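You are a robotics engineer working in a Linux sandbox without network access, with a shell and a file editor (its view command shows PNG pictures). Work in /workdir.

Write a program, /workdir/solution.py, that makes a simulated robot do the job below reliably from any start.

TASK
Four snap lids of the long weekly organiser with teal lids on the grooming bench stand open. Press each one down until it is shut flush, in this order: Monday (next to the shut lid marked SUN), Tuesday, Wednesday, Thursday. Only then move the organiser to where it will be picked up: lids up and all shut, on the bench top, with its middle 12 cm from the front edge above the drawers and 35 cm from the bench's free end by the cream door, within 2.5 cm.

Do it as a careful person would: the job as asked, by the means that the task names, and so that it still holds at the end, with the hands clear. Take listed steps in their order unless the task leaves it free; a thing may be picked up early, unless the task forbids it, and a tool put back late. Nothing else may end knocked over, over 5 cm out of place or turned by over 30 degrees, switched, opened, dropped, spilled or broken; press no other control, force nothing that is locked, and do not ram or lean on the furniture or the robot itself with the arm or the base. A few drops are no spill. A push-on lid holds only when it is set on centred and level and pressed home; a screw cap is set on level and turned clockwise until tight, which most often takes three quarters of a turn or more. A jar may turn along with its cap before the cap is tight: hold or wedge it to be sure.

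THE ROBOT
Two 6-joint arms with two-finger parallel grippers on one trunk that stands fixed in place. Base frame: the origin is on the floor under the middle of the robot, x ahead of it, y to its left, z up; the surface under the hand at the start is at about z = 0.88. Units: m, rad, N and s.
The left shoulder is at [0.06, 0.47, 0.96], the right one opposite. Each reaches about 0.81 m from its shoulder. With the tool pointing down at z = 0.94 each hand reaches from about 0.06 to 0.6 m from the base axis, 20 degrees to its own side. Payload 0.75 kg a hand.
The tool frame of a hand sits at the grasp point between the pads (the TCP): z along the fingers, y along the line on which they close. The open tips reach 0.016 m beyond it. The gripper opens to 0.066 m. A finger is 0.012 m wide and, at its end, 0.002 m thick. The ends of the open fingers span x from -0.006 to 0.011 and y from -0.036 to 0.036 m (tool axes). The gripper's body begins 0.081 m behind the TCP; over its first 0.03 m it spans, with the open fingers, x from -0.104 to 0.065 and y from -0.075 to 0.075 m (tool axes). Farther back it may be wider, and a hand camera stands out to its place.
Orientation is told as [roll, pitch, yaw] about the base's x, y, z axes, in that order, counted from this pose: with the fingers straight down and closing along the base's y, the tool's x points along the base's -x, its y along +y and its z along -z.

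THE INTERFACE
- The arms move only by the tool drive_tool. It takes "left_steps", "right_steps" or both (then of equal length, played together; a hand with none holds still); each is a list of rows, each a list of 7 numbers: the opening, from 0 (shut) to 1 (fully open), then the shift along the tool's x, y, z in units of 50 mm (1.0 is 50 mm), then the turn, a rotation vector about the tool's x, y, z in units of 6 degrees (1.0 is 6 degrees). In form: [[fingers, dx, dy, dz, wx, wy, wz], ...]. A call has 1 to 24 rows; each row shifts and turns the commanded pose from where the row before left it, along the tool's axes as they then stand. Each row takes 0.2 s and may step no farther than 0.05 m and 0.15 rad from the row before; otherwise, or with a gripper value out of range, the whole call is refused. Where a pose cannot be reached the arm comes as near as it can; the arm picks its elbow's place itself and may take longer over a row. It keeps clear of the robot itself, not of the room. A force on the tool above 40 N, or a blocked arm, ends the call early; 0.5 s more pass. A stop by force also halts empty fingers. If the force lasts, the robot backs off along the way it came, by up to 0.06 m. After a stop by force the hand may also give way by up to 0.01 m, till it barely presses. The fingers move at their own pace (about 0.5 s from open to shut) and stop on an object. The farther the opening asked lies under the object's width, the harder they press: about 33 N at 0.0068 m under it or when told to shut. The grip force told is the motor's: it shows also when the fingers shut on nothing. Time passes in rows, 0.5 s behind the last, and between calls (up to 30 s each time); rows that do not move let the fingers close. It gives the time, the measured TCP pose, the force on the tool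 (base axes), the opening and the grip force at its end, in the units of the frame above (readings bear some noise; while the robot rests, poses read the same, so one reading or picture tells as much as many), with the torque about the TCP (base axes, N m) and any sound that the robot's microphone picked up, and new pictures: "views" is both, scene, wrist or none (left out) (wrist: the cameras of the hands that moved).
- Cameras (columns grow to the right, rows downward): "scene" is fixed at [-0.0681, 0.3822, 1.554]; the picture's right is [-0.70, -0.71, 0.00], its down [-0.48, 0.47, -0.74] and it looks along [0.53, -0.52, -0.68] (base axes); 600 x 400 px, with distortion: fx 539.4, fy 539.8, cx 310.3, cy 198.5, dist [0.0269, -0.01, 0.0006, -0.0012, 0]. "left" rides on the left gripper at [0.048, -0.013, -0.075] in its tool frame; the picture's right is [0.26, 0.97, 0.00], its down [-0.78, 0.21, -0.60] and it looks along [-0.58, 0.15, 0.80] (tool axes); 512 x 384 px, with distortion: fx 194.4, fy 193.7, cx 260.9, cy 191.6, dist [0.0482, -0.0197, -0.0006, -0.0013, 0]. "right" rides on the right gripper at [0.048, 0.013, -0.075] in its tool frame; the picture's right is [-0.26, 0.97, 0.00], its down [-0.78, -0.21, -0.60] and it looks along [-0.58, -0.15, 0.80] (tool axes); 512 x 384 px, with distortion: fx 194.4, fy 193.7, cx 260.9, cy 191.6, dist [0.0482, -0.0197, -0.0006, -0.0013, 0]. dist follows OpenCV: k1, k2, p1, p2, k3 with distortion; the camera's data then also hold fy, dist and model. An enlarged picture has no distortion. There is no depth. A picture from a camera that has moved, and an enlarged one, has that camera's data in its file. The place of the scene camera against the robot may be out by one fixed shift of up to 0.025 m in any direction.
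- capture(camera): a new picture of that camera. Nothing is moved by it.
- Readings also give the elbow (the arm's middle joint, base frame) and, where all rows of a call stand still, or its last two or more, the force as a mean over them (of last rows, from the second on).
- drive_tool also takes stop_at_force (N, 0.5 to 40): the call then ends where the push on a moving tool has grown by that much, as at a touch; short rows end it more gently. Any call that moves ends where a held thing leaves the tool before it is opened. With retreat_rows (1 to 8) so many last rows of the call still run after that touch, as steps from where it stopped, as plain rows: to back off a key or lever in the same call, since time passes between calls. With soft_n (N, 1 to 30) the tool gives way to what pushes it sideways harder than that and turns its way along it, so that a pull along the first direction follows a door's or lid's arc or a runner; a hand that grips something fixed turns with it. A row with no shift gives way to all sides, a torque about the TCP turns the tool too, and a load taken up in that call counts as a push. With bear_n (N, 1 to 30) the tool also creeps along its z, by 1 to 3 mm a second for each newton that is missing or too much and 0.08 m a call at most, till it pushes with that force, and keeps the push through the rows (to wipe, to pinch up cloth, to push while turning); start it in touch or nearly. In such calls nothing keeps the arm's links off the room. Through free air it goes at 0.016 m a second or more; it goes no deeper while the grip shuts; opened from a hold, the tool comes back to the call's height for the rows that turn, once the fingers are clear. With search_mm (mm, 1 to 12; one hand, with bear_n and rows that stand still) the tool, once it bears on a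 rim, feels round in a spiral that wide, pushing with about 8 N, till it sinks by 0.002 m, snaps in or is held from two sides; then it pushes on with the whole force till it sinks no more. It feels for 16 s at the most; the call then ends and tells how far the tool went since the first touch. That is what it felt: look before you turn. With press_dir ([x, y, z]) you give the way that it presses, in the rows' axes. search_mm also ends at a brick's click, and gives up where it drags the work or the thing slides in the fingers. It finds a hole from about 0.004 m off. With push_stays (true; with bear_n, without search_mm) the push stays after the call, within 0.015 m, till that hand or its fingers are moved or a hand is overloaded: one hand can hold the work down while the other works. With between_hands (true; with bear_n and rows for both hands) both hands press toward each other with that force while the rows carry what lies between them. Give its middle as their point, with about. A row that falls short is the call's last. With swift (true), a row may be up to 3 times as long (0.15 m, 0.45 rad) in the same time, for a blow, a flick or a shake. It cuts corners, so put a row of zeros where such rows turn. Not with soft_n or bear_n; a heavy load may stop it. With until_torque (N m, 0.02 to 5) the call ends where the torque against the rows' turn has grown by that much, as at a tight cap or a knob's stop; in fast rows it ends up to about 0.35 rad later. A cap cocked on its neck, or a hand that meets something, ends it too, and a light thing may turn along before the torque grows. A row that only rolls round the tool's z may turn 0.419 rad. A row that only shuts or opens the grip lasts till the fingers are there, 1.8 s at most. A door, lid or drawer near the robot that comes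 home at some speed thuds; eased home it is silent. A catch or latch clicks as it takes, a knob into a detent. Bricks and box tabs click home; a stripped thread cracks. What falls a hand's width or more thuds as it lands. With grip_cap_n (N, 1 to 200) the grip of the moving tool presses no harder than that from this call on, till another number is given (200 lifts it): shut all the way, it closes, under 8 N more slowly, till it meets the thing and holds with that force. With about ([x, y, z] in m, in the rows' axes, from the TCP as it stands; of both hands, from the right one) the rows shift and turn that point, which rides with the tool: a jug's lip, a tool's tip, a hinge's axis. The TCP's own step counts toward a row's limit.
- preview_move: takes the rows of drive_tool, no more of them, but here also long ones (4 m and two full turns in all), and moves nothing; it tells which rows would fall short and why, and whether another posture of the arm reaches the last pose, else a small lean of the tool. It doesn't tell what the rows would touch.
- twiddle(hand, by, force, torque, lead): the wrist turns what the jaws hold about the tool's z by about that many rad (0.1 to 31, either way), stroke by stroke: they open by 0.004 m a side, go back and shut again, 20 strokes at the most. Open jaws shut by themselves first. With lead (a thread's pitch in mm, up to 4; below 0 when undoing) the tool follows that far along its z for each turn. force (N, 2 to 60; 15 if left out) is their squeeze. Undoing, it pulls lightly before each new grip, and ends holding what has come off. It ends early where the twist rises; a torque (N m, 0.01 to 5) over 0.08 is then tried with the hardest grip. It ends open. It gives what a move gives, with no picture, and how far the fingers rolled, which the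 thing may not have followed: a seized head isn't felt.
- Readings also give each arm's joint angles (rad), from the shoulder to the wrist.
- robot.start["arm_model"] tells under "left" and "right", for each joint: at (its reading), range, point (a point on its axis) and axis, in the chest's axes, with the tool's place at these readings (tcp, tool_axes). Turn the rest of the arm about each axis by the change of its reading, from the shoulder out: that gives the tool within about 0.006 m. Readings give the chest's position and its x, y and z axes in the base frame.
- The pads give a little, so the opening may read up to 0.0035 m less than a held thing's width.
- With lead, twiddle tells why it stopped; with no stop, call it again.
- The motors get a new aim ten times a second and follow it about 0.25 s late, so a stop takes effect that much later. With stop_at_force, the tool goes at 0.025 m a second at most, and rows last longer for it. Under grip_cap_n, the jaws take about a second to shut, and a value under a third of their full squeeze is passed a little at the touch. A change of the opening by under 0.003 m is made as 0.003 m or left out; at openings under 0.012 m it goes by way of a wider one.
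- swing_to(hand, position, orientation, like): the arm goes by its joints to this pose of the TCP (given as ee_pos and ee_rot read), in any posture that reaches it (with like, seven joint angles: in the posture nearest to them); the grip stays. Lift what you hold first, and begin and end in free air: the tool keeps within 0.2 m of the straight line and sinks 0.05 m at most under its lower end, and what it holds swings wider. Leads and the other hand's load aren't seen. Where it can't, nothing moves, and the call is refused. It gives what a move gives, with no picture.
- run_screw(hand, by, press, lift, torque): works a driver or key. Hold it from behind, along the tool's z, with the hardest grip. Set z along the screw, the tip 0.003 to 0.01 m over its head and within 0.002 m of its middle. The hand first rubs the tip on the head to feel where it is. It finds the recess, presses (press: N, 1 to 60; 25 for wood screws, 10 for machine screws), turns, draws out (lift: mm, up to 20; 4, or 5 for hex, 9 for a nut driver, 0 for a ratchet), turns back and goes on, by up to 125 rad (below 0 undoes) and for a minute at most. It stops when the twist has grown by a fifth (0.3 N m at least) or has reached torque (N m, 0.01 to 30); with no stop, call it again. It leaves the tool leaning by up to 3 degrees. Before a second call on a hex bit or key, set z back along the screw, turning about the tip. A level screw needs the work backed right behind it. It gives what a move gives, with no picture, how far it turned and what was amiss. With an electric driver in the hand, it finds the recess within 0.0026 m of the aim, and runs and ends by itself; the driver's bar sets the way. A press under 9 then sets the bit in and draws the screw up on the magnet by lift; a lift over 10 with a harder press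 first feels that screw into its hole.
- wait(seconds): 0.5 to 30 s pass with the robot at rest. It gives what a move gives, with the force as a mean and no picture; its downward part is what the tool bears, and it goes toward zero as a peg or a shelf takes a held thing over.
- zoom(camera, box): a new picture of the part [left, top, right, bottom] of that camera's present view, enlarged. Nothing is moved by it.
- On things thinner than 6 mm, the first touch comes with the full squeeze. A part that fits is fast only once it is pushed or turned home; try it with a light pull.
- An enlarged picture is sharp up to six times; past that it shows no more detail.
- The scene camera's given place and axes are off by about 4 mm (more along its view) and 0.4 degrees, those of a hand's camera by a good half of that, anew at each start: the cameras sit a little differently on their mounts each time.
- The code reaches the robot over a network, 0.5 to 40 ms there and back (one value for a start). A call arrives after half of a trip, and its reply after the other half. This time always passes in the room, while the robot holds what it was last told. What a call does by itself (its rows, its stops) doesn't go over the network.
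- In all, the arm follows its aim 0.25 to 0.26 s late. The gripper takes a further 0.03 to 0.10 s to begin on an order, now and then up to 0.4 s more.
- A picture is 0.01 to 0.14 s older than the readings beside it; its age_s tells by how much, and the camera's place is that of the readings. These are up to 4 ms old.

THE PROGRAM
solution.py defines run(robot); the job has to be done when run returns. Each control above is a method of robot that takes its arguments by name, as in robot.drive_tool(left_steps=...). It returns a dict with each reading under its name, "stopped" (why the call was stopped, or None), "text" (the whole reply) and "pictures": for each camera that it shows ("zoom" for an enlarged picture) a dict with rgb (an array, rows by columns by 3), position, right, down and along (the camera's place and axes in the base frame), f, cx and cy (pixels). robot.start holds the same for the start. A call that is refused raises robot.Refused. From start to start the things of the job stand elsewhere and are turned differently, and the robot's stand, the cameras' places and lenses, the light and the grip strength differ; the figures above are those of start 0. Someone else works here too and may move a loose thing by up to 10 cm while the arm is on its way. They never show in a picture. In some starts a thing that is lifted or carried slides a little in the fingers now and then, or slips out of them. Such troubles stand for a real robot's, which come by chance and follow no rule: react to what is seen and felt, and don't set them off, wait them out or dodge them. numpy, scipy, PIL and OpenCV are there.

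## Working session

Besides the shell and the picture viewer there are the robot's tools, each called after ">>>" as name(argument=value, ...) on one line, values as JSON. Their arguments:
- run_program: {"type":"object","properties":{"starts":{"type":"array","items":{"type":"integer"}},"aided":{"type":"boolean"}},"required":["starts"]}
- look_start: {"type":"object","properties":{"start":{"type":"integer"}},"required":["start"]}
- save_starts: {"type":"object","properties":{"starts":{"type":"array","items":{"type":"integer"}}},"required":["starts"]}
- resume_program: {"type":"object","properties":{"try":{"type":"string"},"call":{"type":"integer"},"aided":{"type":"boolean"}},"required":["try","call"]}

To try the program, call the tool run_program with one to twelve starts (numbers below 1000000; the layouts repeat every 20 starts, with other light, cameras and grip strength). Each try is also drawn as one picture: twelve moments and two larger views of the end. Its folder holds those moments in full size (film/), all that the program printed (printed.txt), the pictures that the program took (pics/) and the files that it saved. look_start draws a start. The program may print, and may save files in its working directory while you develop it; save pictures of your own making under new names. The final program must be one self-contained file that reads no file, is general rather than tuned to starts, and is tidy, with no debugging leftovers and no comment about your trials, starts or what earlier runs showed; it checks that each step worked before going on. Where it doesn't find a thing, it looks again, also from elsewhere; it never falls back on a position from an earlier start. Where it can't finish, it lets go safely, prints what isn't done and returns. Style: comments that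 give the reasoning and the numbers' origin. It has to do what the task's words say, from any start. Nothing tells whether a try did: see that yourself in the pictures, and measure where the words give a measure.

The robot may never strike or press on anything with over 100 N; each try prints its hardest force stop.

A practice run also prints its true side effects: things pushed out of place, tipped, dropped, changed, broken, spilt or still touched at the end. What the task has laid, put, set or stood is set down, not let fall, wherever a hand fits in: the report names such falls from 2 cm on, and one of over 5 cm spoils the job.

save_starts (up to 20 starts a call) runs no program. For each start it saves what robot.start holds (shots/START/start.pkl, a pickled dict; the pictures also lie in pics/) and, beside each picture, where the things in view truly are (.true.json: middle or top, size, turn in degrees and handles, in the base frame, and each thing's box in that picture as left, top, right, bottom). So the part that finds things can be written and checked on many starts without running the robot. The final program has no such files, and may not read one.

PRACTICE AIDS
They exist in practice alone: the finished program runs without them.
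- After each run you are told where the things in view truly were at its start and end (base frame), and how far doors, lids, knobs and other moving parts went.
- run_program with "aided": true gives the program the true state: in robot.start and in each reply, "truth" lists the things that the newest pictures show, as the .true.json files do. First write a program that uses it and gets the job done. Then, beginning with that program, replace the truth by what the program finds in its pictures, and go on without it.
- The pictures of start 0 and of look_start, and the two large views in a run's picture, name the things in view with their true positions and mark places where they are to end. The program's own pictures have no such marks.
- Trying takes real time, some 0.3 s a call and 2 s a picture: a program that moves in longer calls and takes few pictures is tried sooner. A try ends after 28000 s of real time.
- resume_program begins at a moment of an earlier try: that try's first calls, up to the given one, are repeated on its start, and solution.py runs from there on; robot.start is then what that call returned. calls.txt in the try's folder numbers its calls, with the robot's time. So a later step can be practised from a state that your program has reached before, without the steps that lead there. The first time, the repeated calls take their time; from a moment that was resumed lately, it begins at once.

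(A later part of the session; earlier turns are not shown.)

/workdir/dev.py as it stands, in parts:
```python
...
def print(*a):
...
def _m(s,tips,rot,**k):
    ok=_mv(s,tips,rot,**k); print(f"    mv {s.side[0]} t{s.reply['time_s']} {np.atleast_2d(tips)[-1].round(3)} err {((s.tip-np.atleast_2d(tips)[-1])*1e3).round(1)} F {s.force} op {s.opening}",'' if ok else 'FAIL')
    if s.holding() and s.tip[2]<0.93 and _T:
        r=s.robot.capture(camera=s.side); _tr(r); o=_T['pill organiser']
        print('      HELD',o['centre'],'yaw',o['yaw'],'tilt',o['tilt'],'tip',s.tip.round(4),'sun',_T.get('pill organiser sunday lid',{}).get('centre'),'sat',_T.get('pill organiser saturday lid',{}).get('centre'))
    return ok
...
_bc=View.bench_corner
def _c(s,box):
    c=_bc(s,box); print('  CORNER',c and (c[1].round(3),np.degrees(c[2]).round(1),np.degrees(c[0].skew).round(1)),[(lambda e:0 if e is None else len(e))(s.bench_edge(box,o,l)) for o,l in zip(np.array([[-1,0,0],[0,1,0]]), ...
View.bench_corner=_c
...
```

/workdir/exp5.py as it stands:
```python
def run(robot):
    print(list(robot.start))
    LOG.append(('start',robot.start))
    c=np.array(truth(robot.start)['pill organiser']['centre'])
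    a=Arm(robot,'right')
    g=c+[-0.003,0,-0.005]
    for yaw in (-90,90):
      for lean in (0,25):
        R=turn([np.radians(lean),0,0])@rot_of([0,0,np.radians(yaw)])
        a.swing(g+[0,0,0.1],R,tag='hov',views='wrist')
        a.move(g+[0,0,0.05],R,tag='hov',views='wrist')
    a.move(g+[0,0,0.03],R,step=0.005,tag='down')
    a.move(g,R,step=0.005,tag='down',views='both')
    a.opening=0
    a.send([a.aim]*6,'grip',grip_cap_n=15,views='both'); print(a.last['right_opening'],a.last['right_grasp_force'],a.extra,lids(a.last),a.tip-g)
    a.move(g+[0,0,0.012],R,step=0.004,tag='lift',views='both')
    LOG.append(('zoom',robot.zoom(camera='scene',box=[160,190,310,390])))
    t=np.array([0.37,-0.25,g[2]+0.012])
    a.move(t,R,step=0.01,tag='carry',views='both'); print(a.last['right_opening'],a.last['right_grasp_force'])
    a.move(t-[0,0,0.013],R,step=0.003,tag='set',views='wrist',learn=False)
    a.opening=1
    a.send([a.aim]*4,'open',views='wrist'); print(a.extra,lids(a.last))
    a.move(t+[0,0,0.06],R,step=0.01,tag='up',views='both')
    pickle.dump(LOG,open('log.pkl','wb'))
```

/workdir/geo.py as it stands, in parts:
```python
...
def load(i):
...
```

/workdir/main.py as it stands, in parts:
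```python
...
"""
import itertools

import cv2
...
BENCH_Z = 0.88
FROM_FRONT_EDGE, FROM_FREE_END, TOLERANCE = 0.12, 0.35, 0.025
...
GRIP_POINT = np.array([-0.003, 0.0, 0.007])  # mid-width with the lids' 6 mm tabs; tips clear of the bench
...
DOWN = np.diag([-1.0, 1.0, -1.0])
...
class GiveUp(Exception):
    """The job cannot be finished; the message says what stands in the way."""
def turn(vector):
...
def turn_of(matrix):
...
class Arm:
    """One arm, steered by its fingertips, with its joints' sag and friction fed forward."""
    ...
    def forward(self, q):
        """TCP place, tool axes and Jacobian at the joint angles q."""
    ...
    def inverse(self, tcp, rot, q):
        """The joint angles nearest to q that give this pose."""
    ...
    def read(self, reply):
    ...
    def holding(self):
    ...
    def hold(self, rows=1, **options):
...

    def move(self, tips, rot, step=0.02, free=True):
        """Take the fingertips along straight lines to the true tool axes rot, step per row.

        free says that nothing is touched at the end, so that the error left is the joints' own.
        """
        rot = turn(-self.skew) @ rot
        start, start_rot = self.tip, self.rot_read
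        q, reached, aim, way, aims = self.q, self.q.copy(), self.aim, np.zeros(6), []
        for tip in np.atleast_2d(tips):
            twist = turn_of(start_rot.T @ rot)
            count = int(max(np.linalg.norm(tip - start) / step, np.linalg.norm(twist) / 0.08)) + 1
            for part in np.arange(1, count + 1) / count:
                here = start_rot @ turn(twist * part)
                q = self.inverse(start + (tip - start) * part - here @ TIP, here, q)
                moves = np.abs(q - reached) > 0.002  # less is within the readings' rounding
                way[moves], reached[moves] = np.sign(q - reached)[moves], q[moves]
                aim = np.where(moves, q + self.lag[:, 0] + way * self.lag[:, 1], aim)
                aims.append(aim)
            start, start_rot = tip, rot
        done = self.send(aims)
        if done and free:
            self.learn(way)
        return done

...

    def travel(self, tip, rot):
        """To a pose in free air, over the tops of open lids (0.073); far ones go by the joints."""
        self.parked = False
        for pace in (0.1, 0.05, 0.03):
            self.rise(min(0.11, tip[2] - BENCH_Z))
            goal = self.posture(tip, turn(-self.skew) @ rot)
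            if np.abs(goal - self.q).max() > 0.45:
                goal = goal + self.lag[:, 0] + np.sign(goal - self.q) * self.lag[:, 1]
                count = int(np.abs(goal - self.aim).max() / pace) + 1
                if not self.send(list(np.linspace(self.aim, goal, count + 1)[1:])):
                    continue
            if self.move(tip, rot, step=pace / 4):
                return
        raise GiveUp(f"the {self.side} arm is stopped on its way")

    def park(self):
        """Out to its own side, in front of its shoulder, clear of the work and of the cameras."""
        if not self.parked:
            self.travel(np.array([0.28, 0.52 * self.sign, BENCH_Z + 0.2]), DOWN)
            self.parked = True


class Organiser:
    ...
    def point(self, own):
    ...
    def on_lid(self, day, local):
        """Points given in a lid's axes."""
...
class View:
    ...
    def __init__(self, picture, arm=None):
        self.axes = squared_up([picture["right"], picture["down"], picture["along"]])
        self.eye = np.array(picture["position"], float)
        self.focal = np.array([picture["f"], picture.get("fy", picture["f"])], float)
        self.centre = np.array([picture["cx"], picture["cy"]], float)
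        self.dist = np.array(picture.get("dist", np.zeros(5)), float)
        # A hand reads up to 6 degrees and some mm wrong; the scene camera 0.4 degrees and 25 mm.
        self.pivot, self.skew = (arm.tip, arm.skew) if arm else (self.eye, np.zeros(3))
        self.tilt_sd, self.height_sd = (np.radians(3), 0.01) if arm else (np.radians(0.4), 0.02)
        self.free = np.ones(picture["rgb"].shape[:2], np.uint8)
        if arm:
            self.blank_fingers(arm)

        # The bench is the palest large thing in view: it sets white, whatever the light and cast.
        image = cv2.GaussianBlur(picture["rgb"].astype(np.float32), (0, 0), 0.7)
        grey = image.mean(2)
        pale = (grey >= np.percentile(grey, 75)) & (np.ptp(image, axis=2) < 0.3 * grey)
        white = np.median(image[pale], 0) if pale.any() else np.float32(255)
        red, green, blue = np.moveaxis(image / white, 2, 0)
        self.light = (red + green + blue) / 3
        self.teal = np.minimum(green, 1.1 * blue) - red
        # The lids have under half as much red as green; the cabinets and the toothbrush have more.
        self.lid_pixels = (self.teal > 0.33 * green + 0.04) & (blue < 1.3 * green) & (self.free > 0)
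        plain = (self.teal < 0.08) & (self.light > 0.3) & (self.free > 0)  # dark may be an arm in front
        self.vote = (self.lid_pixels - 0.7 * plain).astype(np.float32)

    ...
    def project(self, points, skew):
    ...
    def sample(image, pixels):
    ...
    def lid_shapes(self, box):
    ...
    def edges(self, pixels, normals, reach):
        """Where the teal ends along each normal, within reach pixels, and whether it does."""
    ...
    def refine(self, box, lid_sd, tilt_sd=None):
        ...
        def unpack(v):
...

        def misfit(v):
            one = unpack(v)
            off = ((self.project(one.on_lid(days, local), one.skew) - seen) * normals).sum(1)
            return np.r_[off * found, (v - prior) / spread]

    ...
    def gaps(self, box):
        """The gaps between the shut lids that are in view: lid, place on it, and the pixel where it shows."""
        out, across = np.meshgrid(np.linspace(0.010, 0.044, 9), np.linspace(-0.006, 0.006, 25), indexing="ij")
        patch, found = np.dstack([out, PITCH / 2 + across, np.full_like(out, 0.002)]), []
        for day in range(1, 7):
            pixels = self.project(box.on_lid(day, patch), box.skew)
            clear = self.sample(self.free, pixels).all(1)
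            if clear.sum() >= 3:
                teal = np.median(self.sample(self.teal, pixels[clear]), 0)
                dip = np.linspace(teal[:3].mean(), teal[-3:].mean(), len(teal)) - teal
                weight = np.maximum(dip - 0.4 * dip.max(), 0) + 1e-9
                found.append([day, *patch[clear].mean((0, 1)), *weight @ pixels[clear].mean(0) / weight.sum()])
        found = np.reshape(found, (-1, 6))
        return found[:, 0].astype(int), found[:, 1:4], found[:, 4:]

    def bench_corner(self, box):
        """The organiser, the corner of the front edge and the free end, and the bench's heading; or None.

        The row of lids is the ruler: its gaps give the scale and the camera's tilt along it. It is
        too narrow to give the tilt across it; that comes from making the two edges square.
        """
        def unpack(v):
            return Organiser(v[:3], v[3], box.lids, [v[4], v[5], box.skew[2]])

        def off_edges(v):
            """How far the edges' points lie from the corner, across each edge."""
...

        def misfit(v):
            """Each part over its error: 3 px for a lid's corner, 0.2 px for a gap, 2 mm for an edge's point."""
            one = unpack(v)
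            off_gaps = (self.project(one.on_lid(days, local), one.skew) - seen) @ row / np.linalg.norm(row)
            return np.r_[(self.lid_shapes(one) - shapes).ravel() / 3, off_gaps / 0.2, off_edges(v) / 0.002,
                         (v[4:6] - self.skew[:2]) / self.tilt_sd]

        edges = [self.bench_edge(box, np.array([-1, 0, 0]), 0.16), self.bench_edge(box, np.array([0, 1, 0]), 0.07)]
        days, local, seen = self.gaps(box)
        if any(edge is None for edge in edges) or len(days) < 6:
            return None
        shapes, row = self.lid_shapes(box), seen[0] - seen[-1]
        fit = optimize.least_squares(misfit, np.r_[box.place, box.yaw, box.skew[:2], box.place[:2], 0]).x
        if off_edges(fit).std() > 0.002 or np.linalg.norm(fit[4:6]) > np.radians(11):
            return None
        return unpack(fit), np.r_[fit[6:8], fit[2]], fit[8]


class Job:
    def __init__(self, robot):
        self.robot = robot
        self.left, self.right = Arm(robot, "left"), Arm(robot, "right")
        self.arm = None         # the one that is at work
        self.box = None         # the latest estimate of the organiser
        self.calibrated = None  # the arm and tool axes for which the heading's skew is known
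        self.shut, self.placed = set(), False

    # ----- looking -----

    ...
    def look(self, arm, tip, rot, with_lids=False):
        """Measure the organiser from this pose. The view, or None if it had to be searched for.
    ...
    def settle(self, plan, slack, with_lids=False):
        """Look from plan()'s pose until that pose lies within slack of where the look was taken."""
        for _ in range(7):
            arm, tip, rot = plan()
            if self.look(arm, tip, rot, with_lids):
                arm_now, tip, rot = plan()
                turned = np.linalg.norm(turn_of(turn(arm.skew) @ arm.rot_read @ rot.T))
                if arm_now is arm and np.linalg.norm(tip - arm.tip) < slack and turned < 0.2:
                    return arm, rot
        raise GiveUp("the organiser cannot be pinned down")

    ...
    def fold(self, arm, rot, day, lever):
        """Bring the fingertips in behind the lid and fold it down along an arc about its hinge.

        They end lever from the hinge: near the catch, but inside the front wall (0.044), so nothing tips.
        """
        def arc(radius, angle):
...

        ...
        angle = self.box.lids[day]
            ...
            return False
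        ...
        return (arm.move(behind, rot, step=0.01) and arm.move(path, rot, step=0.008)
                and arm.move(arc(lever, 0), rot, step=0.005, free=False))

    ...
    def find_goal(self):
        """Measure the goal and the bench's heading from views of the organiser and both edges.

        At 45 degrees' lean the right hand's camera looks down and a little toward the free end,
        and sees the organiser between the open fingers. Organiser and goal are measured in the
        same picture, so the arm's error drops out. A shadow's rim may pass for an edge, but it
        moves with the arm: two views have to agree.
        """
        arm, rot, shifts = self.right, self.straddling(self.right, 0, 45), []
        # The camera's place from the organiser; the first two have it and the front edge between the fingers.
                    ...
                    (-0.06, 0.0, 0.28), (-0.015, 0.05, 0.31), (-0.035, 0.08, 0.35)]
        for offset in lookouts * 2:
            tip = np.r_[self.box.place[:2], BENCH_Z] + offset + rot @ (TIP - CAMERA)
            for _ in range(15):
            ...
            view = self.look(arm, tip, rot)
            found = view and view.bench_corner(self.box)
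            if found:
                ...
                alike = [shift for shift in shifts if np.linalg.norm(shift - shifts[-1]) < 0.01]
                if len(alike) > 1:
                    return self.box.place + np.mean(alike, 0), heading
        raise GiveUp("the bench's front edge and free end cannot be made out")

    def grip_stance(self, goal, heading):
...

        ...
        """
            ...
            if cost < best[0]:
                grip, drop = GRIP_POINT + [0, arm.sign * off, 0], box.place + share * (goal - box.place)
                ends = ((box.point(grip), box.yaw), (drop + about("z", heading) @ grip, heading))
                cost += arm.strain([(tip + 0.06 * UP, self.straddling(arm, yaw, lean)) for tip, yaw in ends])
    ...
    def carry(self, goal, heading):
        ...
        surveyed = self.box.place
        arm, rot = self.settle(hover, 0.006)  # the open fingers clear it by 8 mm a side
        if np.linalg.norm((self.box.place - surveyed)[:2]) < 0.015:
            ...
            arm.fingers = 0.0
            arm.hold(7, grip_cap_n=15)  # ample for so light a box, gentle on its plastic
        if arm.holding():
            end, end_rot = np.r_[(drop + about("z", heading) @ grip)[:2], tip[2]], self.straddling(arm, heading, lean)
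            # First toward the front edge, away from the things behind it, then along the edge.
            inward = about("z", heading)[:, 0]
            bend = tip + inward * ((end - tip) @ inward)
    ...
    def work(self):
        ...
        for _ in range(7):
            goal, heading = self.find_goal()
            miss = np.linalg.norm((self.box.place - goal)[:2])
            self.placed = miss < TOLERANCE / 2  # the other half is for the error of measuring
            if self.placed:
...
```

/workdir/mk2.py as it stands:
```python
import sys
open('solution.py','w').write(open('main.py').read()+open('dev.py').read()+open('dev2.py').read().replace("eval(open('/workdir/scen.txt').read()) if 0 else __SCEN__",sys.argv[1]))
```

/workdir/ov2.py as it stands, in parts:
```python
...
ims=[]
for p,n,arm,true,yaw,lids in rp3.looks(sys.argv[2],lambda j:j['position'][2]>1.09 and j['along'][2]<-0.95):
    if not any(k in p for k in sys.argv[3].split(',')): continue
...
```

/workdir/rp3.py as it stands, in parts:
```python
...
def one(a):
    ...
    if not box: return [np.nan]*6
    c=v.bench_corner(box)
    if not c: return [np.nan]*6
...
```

View /workdir/v.png

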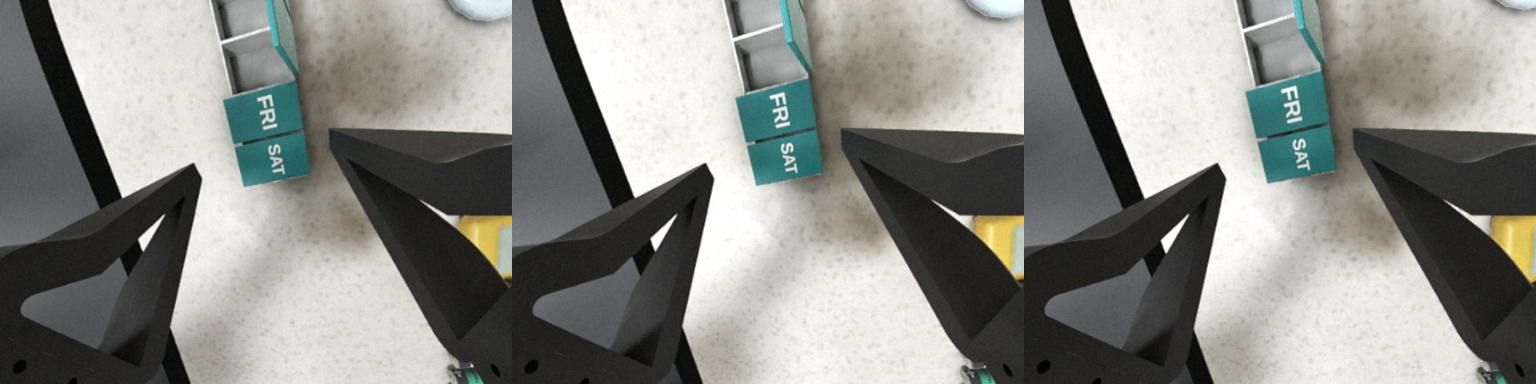

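```bash
cd /workdir && python - <<'E'
import glob,re,numpy as np
n=0
for f in sorted(glob.glob('runs/01[1245]_*/dev.txt')):
    for l in open(f):
        m=re.match(r'    mv (\w) t(\S+) \[(.*?)\] err \[(.*?)\]',l)
        if not m: continue
        t=np.array(m[3].split(),float); e=np.array(m[4].split(),float); n+=1
        if t[2]<0.975 and np.linalg.norm(e[:2])>6.5: print(f[5:-8],' '.join(l.split())[:110])
print(n)
E
sed -n '68,76p' runs/015_start700/calls.txt | cut -c1-250
```

```text
011_start5 mv r t67.5 [ 0.41 -0.049 0.915] err [-6. 4.4 -3.7] F [11.6 20.2 0.1] op 0.0
011_start7 mv r t101.1 [0.459 0.007 0.913] err [-11.4 7.6 -5.9] F [24.8 22.1 0.8] op 0.0659
012_start14 mv r t72.3 [ 0.401 -0.027 0.919] err [-6.1 4.4 -2.8] F [10.3 20.9 -1.4] op 0.0
012_start15 mv r t67.4 [ 0.432 -0.032 0.948] err [-6.7 6.9 0.5] F [1.1 3.6 6.9] op 0.0
012_start28 mv r t63.2 [ 0.402 -0.022 0.922] err [-7. 4.5 -3.7] F [ 9.9 21. -0.8] op 0.0
014_start314 mv r t71.7 [ 0.392 -0.032 0.924] err [-6.4 5.3 -0.6] F [10.7 20.4 -0.2] op 0.0
015_start700 mv r t32.2 [ 0.396 -0.002 0.948] err [-5.8 5.3 3.1] F [-3.1 -1.1 3.5] op 0.066
015_start700 mv r t101.7 [0.399 0.003 0.927] err [-14.9 11.9 0.8] F [2.9 2.8 6.4] op 0.066
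015_start700 mv r t104.0 [0.399 0.003 0.892] err [ 5.1 -4.1 -0.5] F [2.7 3.2 5.6] op 0.066
015_start700 mv r t109.6 [0.408 0.008 0.902] err [ 8.1 -6.5 0. ] F [-19.1 -16.4 -2.3] op 0.048
015_start707 mv r t100.1 [0.509 0.026 0.891] err [-34.1 -37.1 -11.9] F [6.5 6.1 3. ] op 0.0477
015_start707 mv r t102.8 [0.49 0.076 0.891] err [-44.7 -57. -12.9] F [-1.4 -4.9 6.4] op 0.0475
015_start707 mv r t108.4 [0.443 0.022 0.95 ] err [ -8.5 -10.5 -2.4] F [-3.9 -3.3 -3.4] op 0.066
1646
68 111.6 s drive_tool
69 111.6 s capture
70 112.7 s drive_tool
71 112.7 s capture
72 113.4 s drive_tool
73 114.2 s drive_tool
74 115.7 s drive_tool
75 117.2 s drive_tool
76 118.8 s drive_tool
```

```bash
cd /workdir && python - <<'E'
s=open('main.py').read()
s=s.replace("""        self.teal = np.minimum(green, 1.1 * blue) - red
""","""        self.teal = np.minimum(green, 1.1 * blue) - red
        self.shade = 0.7 * red - (green + blue) / 2  # about alike on lids, their letters and glare; high in a gap
""")
s=s.replace("""                teal = np.median(self.sample(self.teal, pixels[clear]), 0)
                dip = np.linspace(teal[:3].mean(), teal[-3:].mean(), len(teal)) - teal
                weight = np.maximum(dip - 0.4 * dip.max(), 0) + 1e-9
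""","""                shade = np.median(self.sample(self.shade, pixels[clear]), 0)
                shade -= np.linspace(shade[:3].mean(), shade[-3:].mean(), len(shade))
                weight = np.maximum(shade - 0.4 * shade.max(), 0) + 1e-9
""")
old=s[s.index('        def misfit(v):\n            """Each part over'):s.index("        edges = [self.bench_edge")]
new='''        def off_gaps(v):
            """How many pixels the gaps lie from the model's, along the row."""
            return (self.project(unpack(v).on_lid(days, local), unpack(v).skew) - seen) @ row / np.linalg.norm(row)

        def misfit(v):
            """Each part over its error: 3 px for a lid's corner, 0.2 px for a gap, 2 mm for an edge's point."""
            return np.r_[(self.lid_shapes(unpack(v)) - shapes).ravel() / 3, off_gaps(v) / 0.2, off_edges(v) / 0.002,
                         (v[4:6] - self.skew[:2]) / self.tilt_sd]

'''
s=s.replace(old,new)
s=s.replace("        if off_edges(fit).std() > 0.002 or np.linalg","        if off_edges(fit).std() > 0.002 or off_gaps(fit).std() > 0.2 or np.linalg")
open('main.py','w').write(s)
d=open('dev.py').read()
d=d.replace("""op {s.opening}",'' if ok""","""op {s.opening} q0 {s.q[0]*1e3:.0f} a-q {((s.aim-s.q)*1e3).round().astype(int)} lag {(s.lag[:3].ravel()*1e3).round().astype(int)}",'' if ok""")
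open('dev.py','w').write(d)
E
OMP_NUM_THREADS=1 python rp3.py main '014_*,015_*' '[(0,0)]' | grep -v 'nan nan'; cat main.py dev.py > solution.py
```

```text
81
(0, 0) fail 16 mean [ 0.9 -1.7 -1.3 -0.7 -2.   0.5] sd [2.  1.7 1.  1.1 4.8 0.5] max [12.5  7.3  3.6  3.3 13.7  2.2]
014_start108/pics/083_right.png [12. -2.]
014_start209/pics/069_right.png [-6. -1.]
015_start703/pics/130_right.png [-1.  7.]
```

>>> run_program(starts=[314], aided=true)

```text
start 314: the program ran to its end; ended at 131 s after 95 calls; force stops 0; side effects: none; picture: runs/016_start314/film.png
truly, at the start (base frame, m): pill organiser monday lid middle [0.422, 0.064, 0.928], turned to 75.0 degrees (shut 0.0, open 120.0); pill organiser tuesday lid middle [0.422, 0.032, 0.928], turned to 75.0 degrees (shut 0.0, open 120.0); pill organiser wednesday lid middle [0.422, 0.0, 0.928], turned to 75.0 degrees (shut 0.0, open 120.0); pill organiser thursday lid middle [0.422, -0.032, 0.928], turned to 75.0 degrees (shut 0.0, open 120.0); pill organiser middle [0.405, 0.0, 0.891], turned -90.0 degrees; pill organiser saturday lid middle [0.402, -0.096, 0.904], turned to -0.0 degrees (shut 0.0, open 120.0); pill organiser friday lid middle [0.402, -0.064, 0.904], turned to -0.0 degrees (shut 0.0, open 120.0); pill organiser sunday lid middle [0.402, 0.096, 0.904], turned to -0.0 degrees (shut 0.0, open 120.0); battery tester test button middle [0.556, -0.202, 0.899], slid to -0.0 (shut 0.0, open 0.003); electric toothbrush button middle [0.603, -0.07, 0.978], slid to -0.0 (shut 0.0, open 0.003); toothbrush head middle [0.616, -0.07, 1.073], turned -90.0 degrees; battery tester middle [0.58, -0.18, 0.894], turned -90.0 degrees; white aa cell middle [0.55, -0.282, 0.887], turned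 -175.0 degrees; electric toothbrush middle [0.62, -0.07, 0.966], turned -90.0 degrees; green aa cell middle [0.55, -0.308, 0.887], turned -178.0 degrees; dental drawer middle [0.445, -0.104, 0.752], slid to 0.0 (shut 0.0, open 0.39)
truly, at the end (base frame, m): pill organiser monday lid middle [0.373, -0.086, 0.904], turned to -0.0 degrees (shut 0.0, open 120.0); pill organiser tuesday lid middle [0.372, -0.118, 0.904], turned to -0.0 degrees (shut 0.0, open 120.0); pill organiser wednesday lid middle [0.372, -0.15, 0.904], turned to -0.0 degrees (shut 0.0, open 120.0); pill organiser thursday lid middle [0.372, -0.182, 0.904], turned to -0.0 degrees (shut 0.0, open 120.0); pill organiser middle [0.375, -0.15, 0.891], turned -91.0 degrees; pink wax tablet middle [0.55, -0.54, 0.886], turned -180.0 degrees; yellow wax tablet middle [0.55, -0.49, 0.886], turned -180.0 degrees; pill organiser saturday lid middle [0.371, -0.246, 0.904], turned to -0.0 degrees (shut 0.0, open 120.0); yellow wax tablet middle [0.55, -0.59, 0.886], turned -180.0 degrees; pill organiser friday lid middle [0.371, -0.214, 0.904], turned to -0.0 degrees (shut 0.0, open 120.0); gel pot cap middle [0.54, -0.7, 0.898], turned -90.0 degrees; green aa cell middle [0.55, -0.36, 0.887], turned 176.0 degrees; red gel pot middle [0.54, -0.7, 0.89], turned -90.0 degrees; white aa cell middle [0.55, -0.334, 0.887], turned 179.0 degrees; green aa cell middle [0.55, -0.308, 0.887], turned -178.0 degrees; wax warmer dial middle [0.648, -0.522, 0.916], turned to 0.0 degrees (shut 0.0, open 180.0)
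truly, parts that move: pill organiser monday lid turns from 0 (shut) to 120 (open) degrees: 75 at the start, -0 to 75 on the way, -0 at the end; pill organiser tuesday lid turns from 0 (shut) to 120 (open) degrees: 75 at the start, -0 to 75 on the way, -0 at the end; pill organiser wednesday lid turns from 0 (shut) to 120 (open) degrees: 75 at the start, 0 to 75 on the way, -0 at the end; pill organiser thursday lid turns from 0 (shut) to 120 (open) degrees: 75 at the start, -0 to 75 on the way, -0 at the end; pill organiser saturday lid turns from 0 (shut) to 120 (open) degrees: -0 at the start, -0 to -0 on the way, -0 at the end; pill organiser friday lid turns from 0 (shut) to 120 (open) degrees: -0 at the start, -0 to -0 on the way, -0 at the end; pill organiser sunday lid turns from 0 (shut) to 120 (open) degrees: -0 at the start, -0 to -0 on the way, -0 at the end; battery tester test button slides from 0 (shut) to 3 (open) mm: -0 at the start, -0 to -0 on the way, -0 at the end
the organiser stands 5 mm from its place, all lids shut
```

```bash
cd /workdir && grep -E '^    mv r|PRESS|GOAL' runs/016_start314/dev.txt | sed -e 's/op [0-9.]* //' -e 's/F \[[^]]*\]//' | tr -s ' ' | cut -c1-140; python - <<'E'
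import pickle,numpy as np
L=pickle.load(open('/workdir/runs/016_start314/log.pkl','rb'))
print([(r['time_s'],r['right_joint angles'][0]) for s,r,k in L if s=='right'][:16])
E
```

```text
 mv r t3.8 [ 0.28 -0.52 1.08] err [-2.5 -0.4 -1.6] q0 -241 a-q [ 24 9 -16 -20 5 22] lag [16 6 -7 15 -6 9] 
 PRESS steps 4 drift [ 1. -1.1 -2.9] click True tip [-12. 61.8 30. ]
 PRESS steps 1 drift [ 0.3 -0.4 -1. ] click True tip [-13.9 30.4 28.6]
 PRESS steps 2 drift [ 0.6 -0.5 -2.1] click True tip [-12.5 -1.6 29.1]
 mv r t59.0 [ 0.388 -0.037 1.009] err [-3.8 4.8 0.6] q0 1109 a-q [ -7 -26 6 8 -2 -11] lag [ 7 12 -9 17 -4 10] 
 mv r t61.6 [ 0.44 -0.027 0.98 ] err [0.1 1.2 2.6] q0 1023 a-q [ -4 4 2 1 -13 -5] lag [ 7 12 -11 16 4 6] 
 mv r t63.6 [ 0.44 -0.027 0.954] err [ 3.6 -1.2 3.2] q0 1021 a-q [-3 2 13 -6 -7 0] lag [ 7 12 -11 16 5 7] 
 mv r t66.5 [ 0.394 -0.028 0.924] err [-5.9 3.6 -3.7] q0 1115 a-q [ 4 -33 11 -1 -10 0] lag [ -1 8 -14 17 5 7] 
 mv r t67.4 [ 0.392 -0.028 0.912] err [ 2. -0.7 3.4] q0 1100 a-q [ -5 -30 15 -5 -12 7] lag [ -1 8 -14 17 5 7] 
 PRESS steps 6 drift [ 0.7 0.1 -3.1] click True tip [-11.9 -33. 25.3]
 mv r t73.5 [ 0.395 -0.028 0.99 ] err [-2.6 1.5 -4.3] q0 1105 a-q [ 1 -38 -1 1 -4 -8] lag [ -1 8 -18 18 5 6] 
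 mv r t74.5 [ 0.386 -0.028 1.015] err [-3.1 2. 1.8] q0 1123 a-q [ 0 -33 -9 8 3 -8] lag [ -5 8 -18 18 1 7] 
 mv r t82.5 [0.36 0.065 1.104] err [ 0.3 -0.1 2.8] q0 906 a-q [ 3 5 7 4 -3 -6] lag [ -5 8 -15 19 0 7] 
 mv r t84.6 [0.361 0.074 1.074] err [ 1.5 -0.5 -0.4] q0 934 a-q [ 3 -37 16 6 -13 -4] lag [ -5 8 -17 19 5 8] 
GOAL [ 0.3744 -0.1476 0.8793] 1.4 rel [ -35.1 -149.1]
 mv r t87.7 [0.407 0.001 0.946] err [ 2.9 -3.7 3.2] q0 833 a-q [-1 10 10 -7 -5 2] lag [ 1 5 -13 20 4 7] 
 mv r t90.0 [ 0.405 -0.001 0.921] err [-0.5 1.6 1.2] q0 872 a-q [ 3 8 -2 0 -2 1] lag [ 0 4 -13 20 5 7] 
 mv r t92.2 [ 0.405 -0.001 0.886] err [0.2 0.8 0. ] q0 870 a-q [ -5 8 11 8 -8 -13] lag [ 0 4 -13 20 5 7] 
 mv r t96.0 [ 0.405 -0.001 0.896] err [ 0.3 -0.3 -2.3] q0 866 a-q [ -1 -41 4 -5 -9 2] lag [ 0 4 -17 22 8 6] 
 mv r t97.6 [ 0.366 -0.002 0.896] err [ 0.6 0.3 -0.4] q0 932 a-q [ 3 -38 12 0 -8 6] lag [ -1 4 -16 22 7 6] 
 mv r t101.1 [ 0.37 -0.15 0.896] err [-0.5 1.1 4. ] q0 697 a-q [ -6 -28 11 1 -9 -2] lag [ -2 4 -11 21 6 6] 
 mv r t102.7 [ 0.369 -0.149 0.888] err [ 1. -1.6 -0.1] q0 694 a-q [ -4 13 8 4 -6 -10] lag [ -2 4 -11 21 6 6] 
 mv r t107.2 [ 0.37 -0.15 0.95] err [-1.1 -0.9 0.6] q0 689 a-q [ 1 -24 -11 -13 4 10] lag [-2 4 -6 21 -1 8] 
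 mv r t108.6 [ 0.369 -0.151 0.99 ] err [0.8 0.1 1.9] q0 690 a-q [ 0 -26 -2 -4 -2 4] lag [-2 4 -6 21 3 7] 
 mv r t113.9 [ 0.35 -0.149 1.006] err [-0. -0.4 -1.8] q0 1078 a-q [ -7 15 -11 7 5 -9] lag [-2 5 -6 21 -1 8] 
 mv r t122.1 [ 0.325 -0.082 1.104] err [ 2. -0.2 2.7] q0 723 a-q [ 7 16 -6 -10 -3 3] lag [ 0 5 -5 21 -1 8] 
 mv r t124.2 [ 0.325 -0.077 1.074] err [ 0.7 -0.4 -2.3] q0 755 a-q [ 10 12 4 -14 -7 9] lag [ 2 6 -7 21 -2 7] 
GOAL [ 0.3705 -0.1515 0.8778] 1.3 rel [-4.3 -2.5]
 mv r t131.1 [ 0.28 -0.52 1.08] err [-1.8 -1.5 -1.2] q0 -199 a-q [ 22 19 -18 -18 6 21] lag [10 6 -4 21 -7 8] 
[(0.0, 0.89), (3.1, -0.236), (3.8, -0.241), (58.3, 1.114), (59.0, 1.108), (59.8, 1.108), (61.6, 1.023), (62.4, 1.023), (63.6, 1.021), (66.5, 1.115), (67.4, 1.1), (68.2, 1.096), (68.9, 1.096), (69.6, 1.098), (70.3, 1.1), (71.1, 1.101)]
```

```bash
cd /workdir && cat > lagchk.py <<'E'
import pickle,numpy as np,re,types,sys,glob
import main as M
from main import *
np.set_printoptions(suppress=True,linewidth=160)
d=sys.argv[1]; n=int(d.split('start')[1])
st=pickle.load(open(glob.glob(f'shots/{n%20}/start.pkl')[0],'rb'))
L=pickle.load(open(d+'/log.pkl','rb'))
for side in ('right','left'):
    r0=[r for s,r,k in L if s==side][0]
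    arm=Arm(types.SimpleNamespace(start=r0),side); print(side,r0[side+'_ee_pos'],r0[side+'_ee_rot'])
    p0=arm.tcp_now.copy(); E=DOWN@arm.rot_read.T
    for l in open(d+'/dev.txt'):
        m=re.match(r'    mv %s t(\S+) .* a-q \[(.*?)\]'%side[0],l)
        if not m: continue
        arm.read([r for s,r,k in L if s==side and r['time_s']==float(m[1])][0])
        aq=np.array(m[2].split(),float)/1e3; p,R,_=arm.forward(arm.q+aq)
        a=arm.inverse(p0+E@(p-p0),E@R,arm.q)
        print(m[1],arm.tip.round(2),(aq*1e3).astype(int),((a-arm.q)*1e3).round().astype(int))
E
python lagchk.py runs/016_start314; python - <<'E'
import pickle,glob
for f in sorted(glob.glob('/workdir/shots/*/start.pkl'))[:20]:
    s=pickle.load(open(f,'rb')); print(s['left_ee_rot'],s['right_ee_rot'],end=' | ')
E
```

```text
right [0.3232, -0.1453, 1.0576] [-0.009, 0.005, 0.002]
3.8 [ 0.28 -0.52  1.08] [ 24   9 -16 -20   5  22] [ 13   3   1 -10  -8  15]
59.0 [ 0.38 -0.03  1.01] [ -7 -26   6   8  -2 -11] [ -7 -31  12   6 -11  -4]
61.6 [ 0.44 -0.03  0.98] [ -4   4   2   1 -13  -5] [ -5  -1   7   0 -21   1]
63.6 [ 0.44 -0.03  0.96] [-3  2 13 -6 -7  0] [ -3  -2  15  -8 -14   6]
66.5 [ 0.39 -0.02  0.92] [  4 -33  11  -1 -10   0] [  4 -35  12  -4 -17   7]
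67.4 [ 0.39 -0.03  0.92] [ -5 -30  15  -5 -12   7] [ -5 -32  16  -8 -19  14]
73.5 [ 0.39 -0.03  0.99] [  1 -38  -1   1  -4  -8] [  1 -43   4  -2 -12  -1]
74.5 [ 0.38 -0.03  1.02] [  0 -33  -9   8   3  -8] [  0 -39  -2   6  -6  -1]
82.5 [0.36 0.06 1.11] [ 3  5  7  4 -3 -6] [  2  -4  20   8 -16 -12]
84.6 [0.36 0.07 1.07] [  3 -37  16   6 -13  -4] [  2 -45  27  10 -25  -9]
87.7 [ 0.41 -0.    0.95] [-1 10 10 -7 -5  2] [ -2   6  14  -4 -15   0]
90.0 [0.4  0.   0.92] [ 3  8 -2  0 -2  1] [  2   4   1   2 -11   0]
92.2 [ 0.41 -0.    0.89] [ -5   8  11   8  -8 -13] [ -6   6  11  11 -16 -14]
96.0 [ 0.41 -0.    0.89] [ -1 -41   4  -5  -9   2] [ -2 -44   6  -2 -18   1]
97.6 [ 0.37 -0.    0.9 ] [  3 -38  12   0  -8   6] [  3 -41  14   2 -17   5]
101.1 [ 0.37 -0.15  0.9 ] [ -6 -28  11   1  -9  -2] [ -6 -29  15   8 -21  -7]
102.7 [ 0.37 -0.15  0.89] [ -4  13   8   4  -6 -10] [ -4  13  10  12 -17 -15]
107.2 [ 0.37 -0.15  0.95] [  1 -24 -11 -13   4  10] [  0 -27  -5  -7  -8   6]
108.6 [ 0.37 -0.15  0.99] [  0 -26  -2  -4  -2   4] [ -1 -31   6   1 -15   1]
113.9 [ 0.35 -0.15  1.  ] [ -7  15 -11   7   5  -9] [-7 12 -5  3 -4  1]
122.1 [ 0.33 -0.08  1.11] [  7  16  -6 -10  -3   3] [  5   9   5  -2 -14  -6]
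124.2 [ 0.33 -0.08  1.07] [ 10  12   4 -14  -7   9] [  9   7  13  -6 -18   0]
131.1 [ 0.28 -0.52  1.08] [ 22  19 -18 -18   6  21] [11 13 -1 -8 -8 14]
left [0.2714, 0.1038, 1.1132] [0.011, 0.005, -0.002]
6.5 [0.38 0.07 1.  ] [-4  4  6 -6 -2  5] [ -4   1  10  -7 -12  13]
9.0 [0.44 0.06 0.98] [ -3   3   3  -1 -12  -5] [ -3   0   5  -2 -22   2]
11.1 [0.44 0.06 0.95] [  0  10  11 -12 -10   6] [  0   9  11 -13 -19  13]
13.8 [0.39 0.06 0.91] [  4 -24   9  -6  -3   4] [  4 -24   8  -9 -12  12]
14.8 [0.39 0.06 0.91] [  2  15  20   6 -14   1] [  2  15  18   3 -22   9]
19.7 [0.39 0.06 0.99] [  0 -20 -16   4   6  -8] [  0 -23 -12   1  -4   0]
20.4 [0.38 0.06 1.  ] [  2 -19 -22   3  13 -10] [  2 -23 -17   1   2  -2]
22.3 [0.38 0.03 1.01] [  3  15 -12   3   1  -2] [ 3 11 -8  2 -9  5]
24.6 [0.44 0.03 0.97] [ -3   9  -2  -1 -12  -1] [ -4   6   0  -1 -21   5]
26.6 [0.44 0.03 0.95] [-1  9  8 -5 -5  4] [ -1   7   7  -5 -13  10]
29.3 [0.39 0.03 0.91] [  2 -26   3   0  -2  -1] [  2 -27   1  -2 -10   6]
30.2 [0.39 0.03 0.91] [ 1 13  8  8 -3 -5] [  1  13   5   6 -10   1]
32.7 [0.39 0.03 0.99] [ -1 -30  -6   1  -2  -7] [ -1 -34  -2   0 -12   0]
33.4 [0.38 0.03 1.01] [  1 -26 -13   8   3  -9] [  1 -31  -8   7  -8  -2]
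35.5 [0.38 0.01 1.01] [ -4 -25   3   4  -7   3] [ -4 -29   8   2 -18  10]
37.8 [ 0.44 -0.    0.98] [-4  9 -9  2  0 -8] [-5  6 -8  1 -9 -3]
39.7 [ 0.44 -0.    0.95] [-3 10  8 -3 -6  4] [ -3   8   7  -4 -14   9]
42.5 [ 0.39 -0.    0.91] [  2 -27   5  -6  -3   5] [  2 -28   3  -9 -11  12]
43.4 [ 0.39 -0.    0.91] [  1  13  14   6 -10   1] [  1  13  11   3 -17   8]
46.8 [ 0.39 -0.01  0.99] [  0 -28  -8  -1   2   0] [  0 -32  -4  -3  -8   7]
47.8 [0.38 0.02 1.01] [ -2 -22  -1   2   5  -7] [ -2 -26   4   0  -6   0]
54.0 [0.28 0.52 1.08] [ 25  12  -2 -22   0  25] [ 15   7  18 -11 -16  18]
[0.005, 0.01, -0.002] [-0.012, 0.007, 0.0] | [-0.021, 0.03, 0.0] [-0.009, 0.009, 0.0] | [0.01, 0.005, 0.0] [-0.009, 0.005, 0.0] | [-0.016, 0.033, 0.0] [-0.005, 0.007, 0.0] | [-0.019, 0.031, 0.002] [-0.008, 0.007, 0.002] | [0.012, 0.005, -0.002] [-0.005, 0.011, 0.0] | [-0.025, 0.026, 0.0] [-0.009, 0.003, 0.0] | [0.012, 0.007, -0.002] [-0.011, 0.007, 0.002] | [0.01, 0.007, -0.003] [-0.007, 0.007, 0.002] | [0.01, 0.007, -0.001] [-0.009, 0.007, 0.0] | [0.01, 0.006, -0.002] [-0.005, 0.007, 0.002] | [0.01, 0.005, 0.0] [-0.007, 0.007, 0.0] | [-0.023, 0.028, -0.002] [-0.01, 0.007, 0.002] | [0.012, 0.007, -0.002] [-0.007, 0.007, 0.0] | [0.01, 0.009, -0.002] [-0.008, 0.007, -0.004] | [0.009, 0.007, -0.002] [-0.012, 0.005, 0.003] | [0.009, 0.005, -0.002] [-0.007, 0.005, 0.0] | [0.009, 0.005, -0.002] [-0.012, 0.005, -0.002] | [0.01, 0.005, 0.0] [-0.008, 0.007, 0.0] | [0.014, 0.007, -0.001] [-0.002, 0.009, 0.0] | 
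```

```bash
cd /workdir && python - <<'E'
s=open('main.py').read()
def rep(a,b):
    global s
    assert s.count(a)==1,a
    s=s.replace(a,b)
rep('''    def move(self, tips, rot, step=0.02, free=True):
        """Take the fingertips along straight lines to the true tool axes rot, step per row.

        free says that nothing is touched at the end, so that the error left is the joints' own.
''','''    def move(self, tips, rot, step=0.02, learn=True):
        """Take the fingertips along straight lines to the true tool axes rot, step per row.

        learn says that the error left at the end is the joints' own: nothing is touched there.
''')
rep("if done and free:","if done and learn:")
s=s.replace("free=False","learn=False")
rep("    def travel(self, tip, rot):","    def travel(self, tip, rot, learn=True):")
rep("if self.move(tip, rot, step=pace / 4):","if self.move(tip, rot, step=pace / 4, learn=learn):")
rep('''            self.travel(np.array([0.28, 0.52 * self.sign, BENCH_Z + 0.2]), DOWN)
''','''            # The lag differs with the posture, and only that over the bench matters.
            self.travel(np.array([0.28, 0.52 * self.sign, BENCH_Z + 0.2]), DOWN, learn=False)
''')
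a=s.index("        for _ in range(7):\n            arm, tip, rot = plan()"); b=s.index('        raise GiveUp("the organiser cannot be pinned down")')
s=s[:a]+'''        back = 0.0  # after a miss, the next look is from farther off
        for _ in range(9):
            arm, tip, rot = plan()
            if not self.look(arm, tip - back * rot[:, 2], rot, with_lids):
                back = min(back + 0.015, 0.045)
                continue
            arm_now, tip, rot = plan()
            turned = np.linalg.norm(turn_of(turn(arm.skew) @ arm.rot_read @ rot.T))
            if arm_now is arm and np.linalg.norm(tip - back * rot[:, 2] - arm.tip) < slack and turned < 0.2:
                return arm, rot
'''+s[b:]
rep("self.settle(hover, 0.006)  # the open fingers clear it by 8 mm a side","self.settle(hover, 0.01)")
open('main.py','w').write(s)
E
sed -i "s/j\['position'\]\[2\]>1.09/j['position'][2]>1.05/" ov2.py; python ov2.py '015_start700' 'pics/146,pics/148,pics/154,pics/155,pics/159,pics/150'
```

```text
runs/015_start700/pics/146_right.png [-1.4 -1.   1.3] [0.3447 0.1414 0.881 ] 37
runs/015_start700/pics/148_right.png [-1.8 -0.7  1.3] [0.344  0.1387 0.8806] 33
runs/015_start700/pics/150_right.png [-2.1  0.   1.3] [0.343  0.1394 0.8811] 48
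```

View /workdir/v.png

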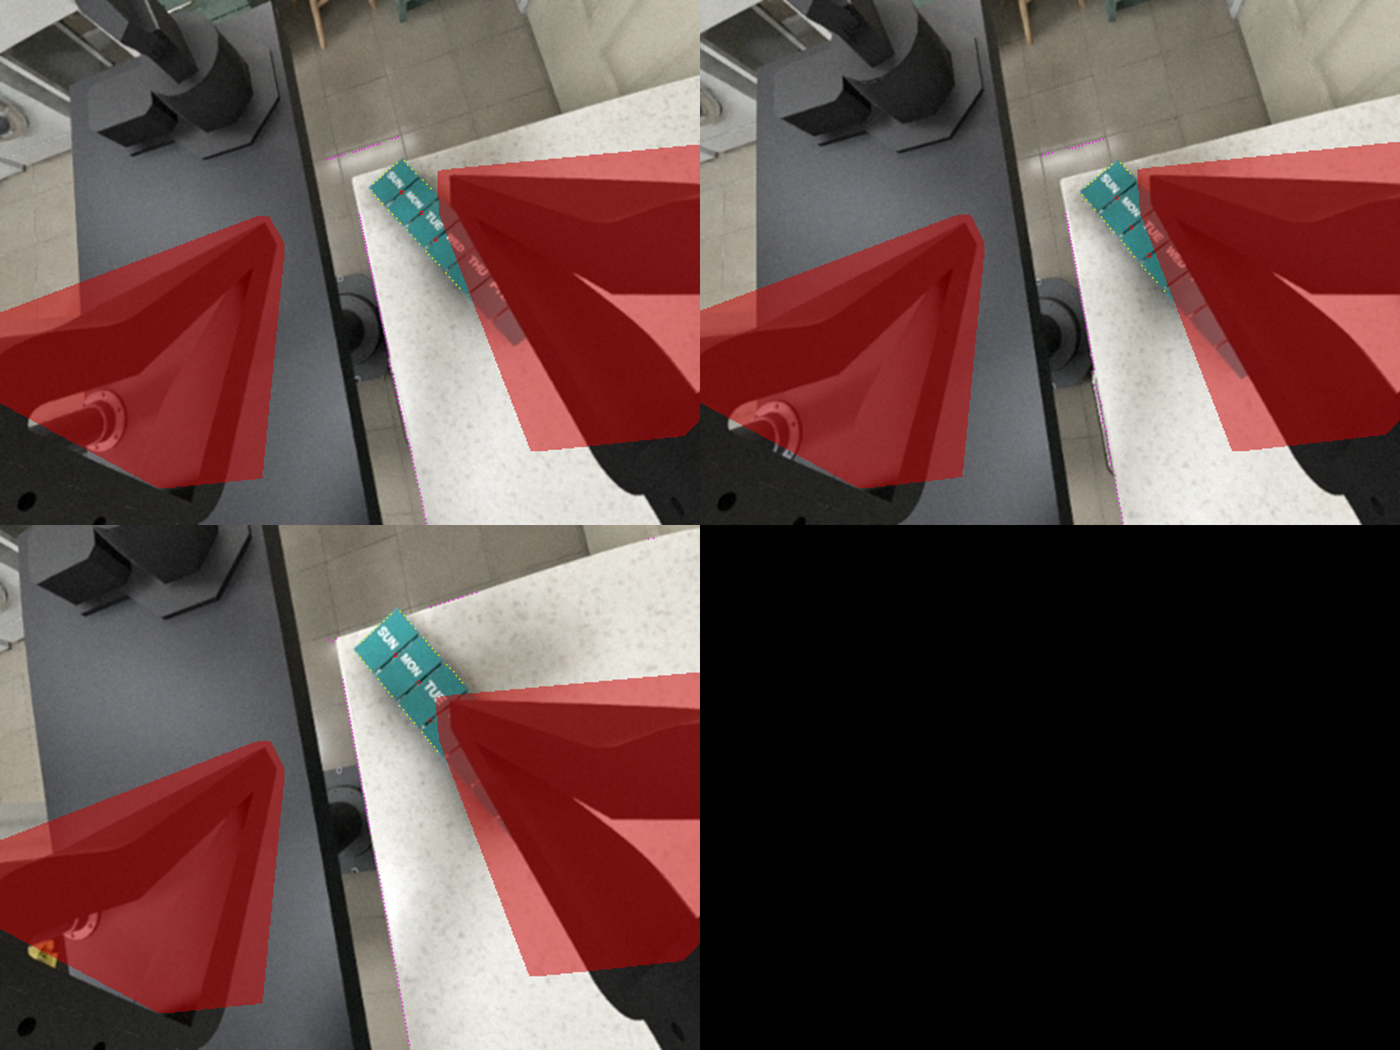

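```bash
cd /workdir && python - <<'E'
s=open('main.py').read()
def rep(a,b):
    global s
    assert s.count(a)==1,a
    s=s.replace(a,b)
rep("    def bench_corner(self, box):","    def bench_corner(self, box, least_gaps):")
rep("or len(days) < 6:","or len(days) < least_gaps:")
rep("        for offset in lookouts * 2:\n","        for least_gaps, offset in itertools.product((6, 2), lookouts):\n")
rep("view.bench_corner(self.box)","view.bench_corner(self.box, least_gaps)")
rep('''        same picture, so the arm's error drops out. A shadow's rim may pass for an edge, but it
        moves with the arm: two views have to agree.
''','''        same picture, so the arm's error drops out. A shadow's rim may pass for an edge, but it
        moves with the arm: two views have to agree. A half hidden organiser is a poor ruler and
        only the second choice; it does for a first carry, as the goal is measured again after each.
''')
rep('''            arm.hold(7, grip_cap_n=15)  # ample for so light a box, gentle on its plastic
        if arm.holding():
''','''            arm.hold(7, grip_cap_n=15)  # ample for so light a box, gentle on its plastic
        if not arm.holding():
            self.grip_shifts.rotate(-1)  # something may lie in a finger's way
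        else:
''')
rep("        self.shut, self.placed = set(), False\n","        self.shut, self.placed = set(), False\n        self.grip_shifts = collections.deque([0.0, 0.03, -0.03])  # along the organiser; the first is in use\n")
rep("import itertools\n","import collections\nimport itertools\n")
rep('''                grip, drop = GRIP_POINT + [0, arm.sign * off, 0], box.place + share * (goal - box.place)
''','''                grip = GRIP_POINT + [0, arm.sign * off + self.grip_shifts[0], 0]
                drop = box.place + share * (goal - box.place)
''')
open('main.py','w').write(s)
d=open('dev.py').read()
d=d.replace("def _c(s,box):\n    c=_bc(s,box);","def _c(s,box,k):\n    c=_bc(s,box,k);")
open('dev.py','w').write(d)
r=open('rp3.py').read().replace("v.bench_corner(box)","v.bench_corner(box,6)"); open('rp3.py','w').write(r)
E
python - <<'E'
import glob,re,numpy as np
n=0;E=[]
for f in sorted(glob.glob('/workdir/runs/01[12456]_*/dev.txt')):
    for l in open(f):
        m=re.match(r'LOOK (\w) t(\S+) lean (\d+) .*lids \[(.*?)\] TRUE.*tilt \d+ \[(.*?)\]',l)
        if not m or 'SEARCH' in l or int(m[3])>=44 or int(m[3])<26: continue
        e=np.array(m[4].split(),float); t=np.r_[0,np.array(m[5].split(),float),0,0]; n+=1
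        E.append(np.abs(e-t)[t<1].max())
        if np.abs(e-t).max()>4.5 or E[-1]>1.9: print(f[14:-8],m[1],m[2],m[3],e,t)
print(n,np.percentile(E,[50,90,99,100]))
E
```

```text
317 [0.2 0.9 1.6 1.7]
```

```bash
cd /workdir && python - <<'E'
s=open('main.py').read()
def rep(a,b):
    global s
    assert s.count(a)==1,a
    s=s.replace(a,b)
rep('''        """Measure the goal and the bench's heading from views of the organiser and both edges.
''','''        """The goal, the bench's heading, and whether they are sure; from views of the organiser and both edges.
''')
rep('''        moves with the arm: two views have to agree. A half hidden organiser is a poor ruler and
        only the second choice; it does for a first carry, as the goal is measured again after each.
''','''        moves with the arm: two views have to agree. Failing that, or with the organiser half hidden,
        a rough measure does for one carry, as the goal is measured again after each.
''')
rep('''                if len(alike) > 1:
                    return self.box.place + np.mean(alike, 0), heading
        raise GiveUp("the bench's front edge and free end cannot be made out")
''','''                if len(alike) > 1 and least_gaps == 6:
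                    return self.box.place + np.mean(alike, 0), heading, True
        if not shifts:
            raise GiveUp("the bench's front edge and free end cannot be made out")
        return self.box.place + np.median(shifts, 0), heading, False
''')
rep("            goal, heading = self.find_goal()","            goal, heading, sure = self.find_goal()")
rep("self.placed = miss < TOLERANCE / 2  #","self.placed = sure and miss < TOLERANCE / 2  #")
open('main.py','w').write(s)
E
awk 'length>120{print FILENAME": "FNR": "length}' main.py; python -m pyflakes main.py 2>&1 | head; python mk2.py "{0.08:('goal',-0.05,0.05,25),-0.174:('goal',-0.09,-0.02,-20),-0.022:(3,-0.02,0.03,-30),-0.135:('carry',0.05,-0.05,25)}"
```

```text
main.py: 260: 121
main.py: 516: 125
main.py: 584: 123
main.py: 739: 121
python3.13: No module named pyflakes
```

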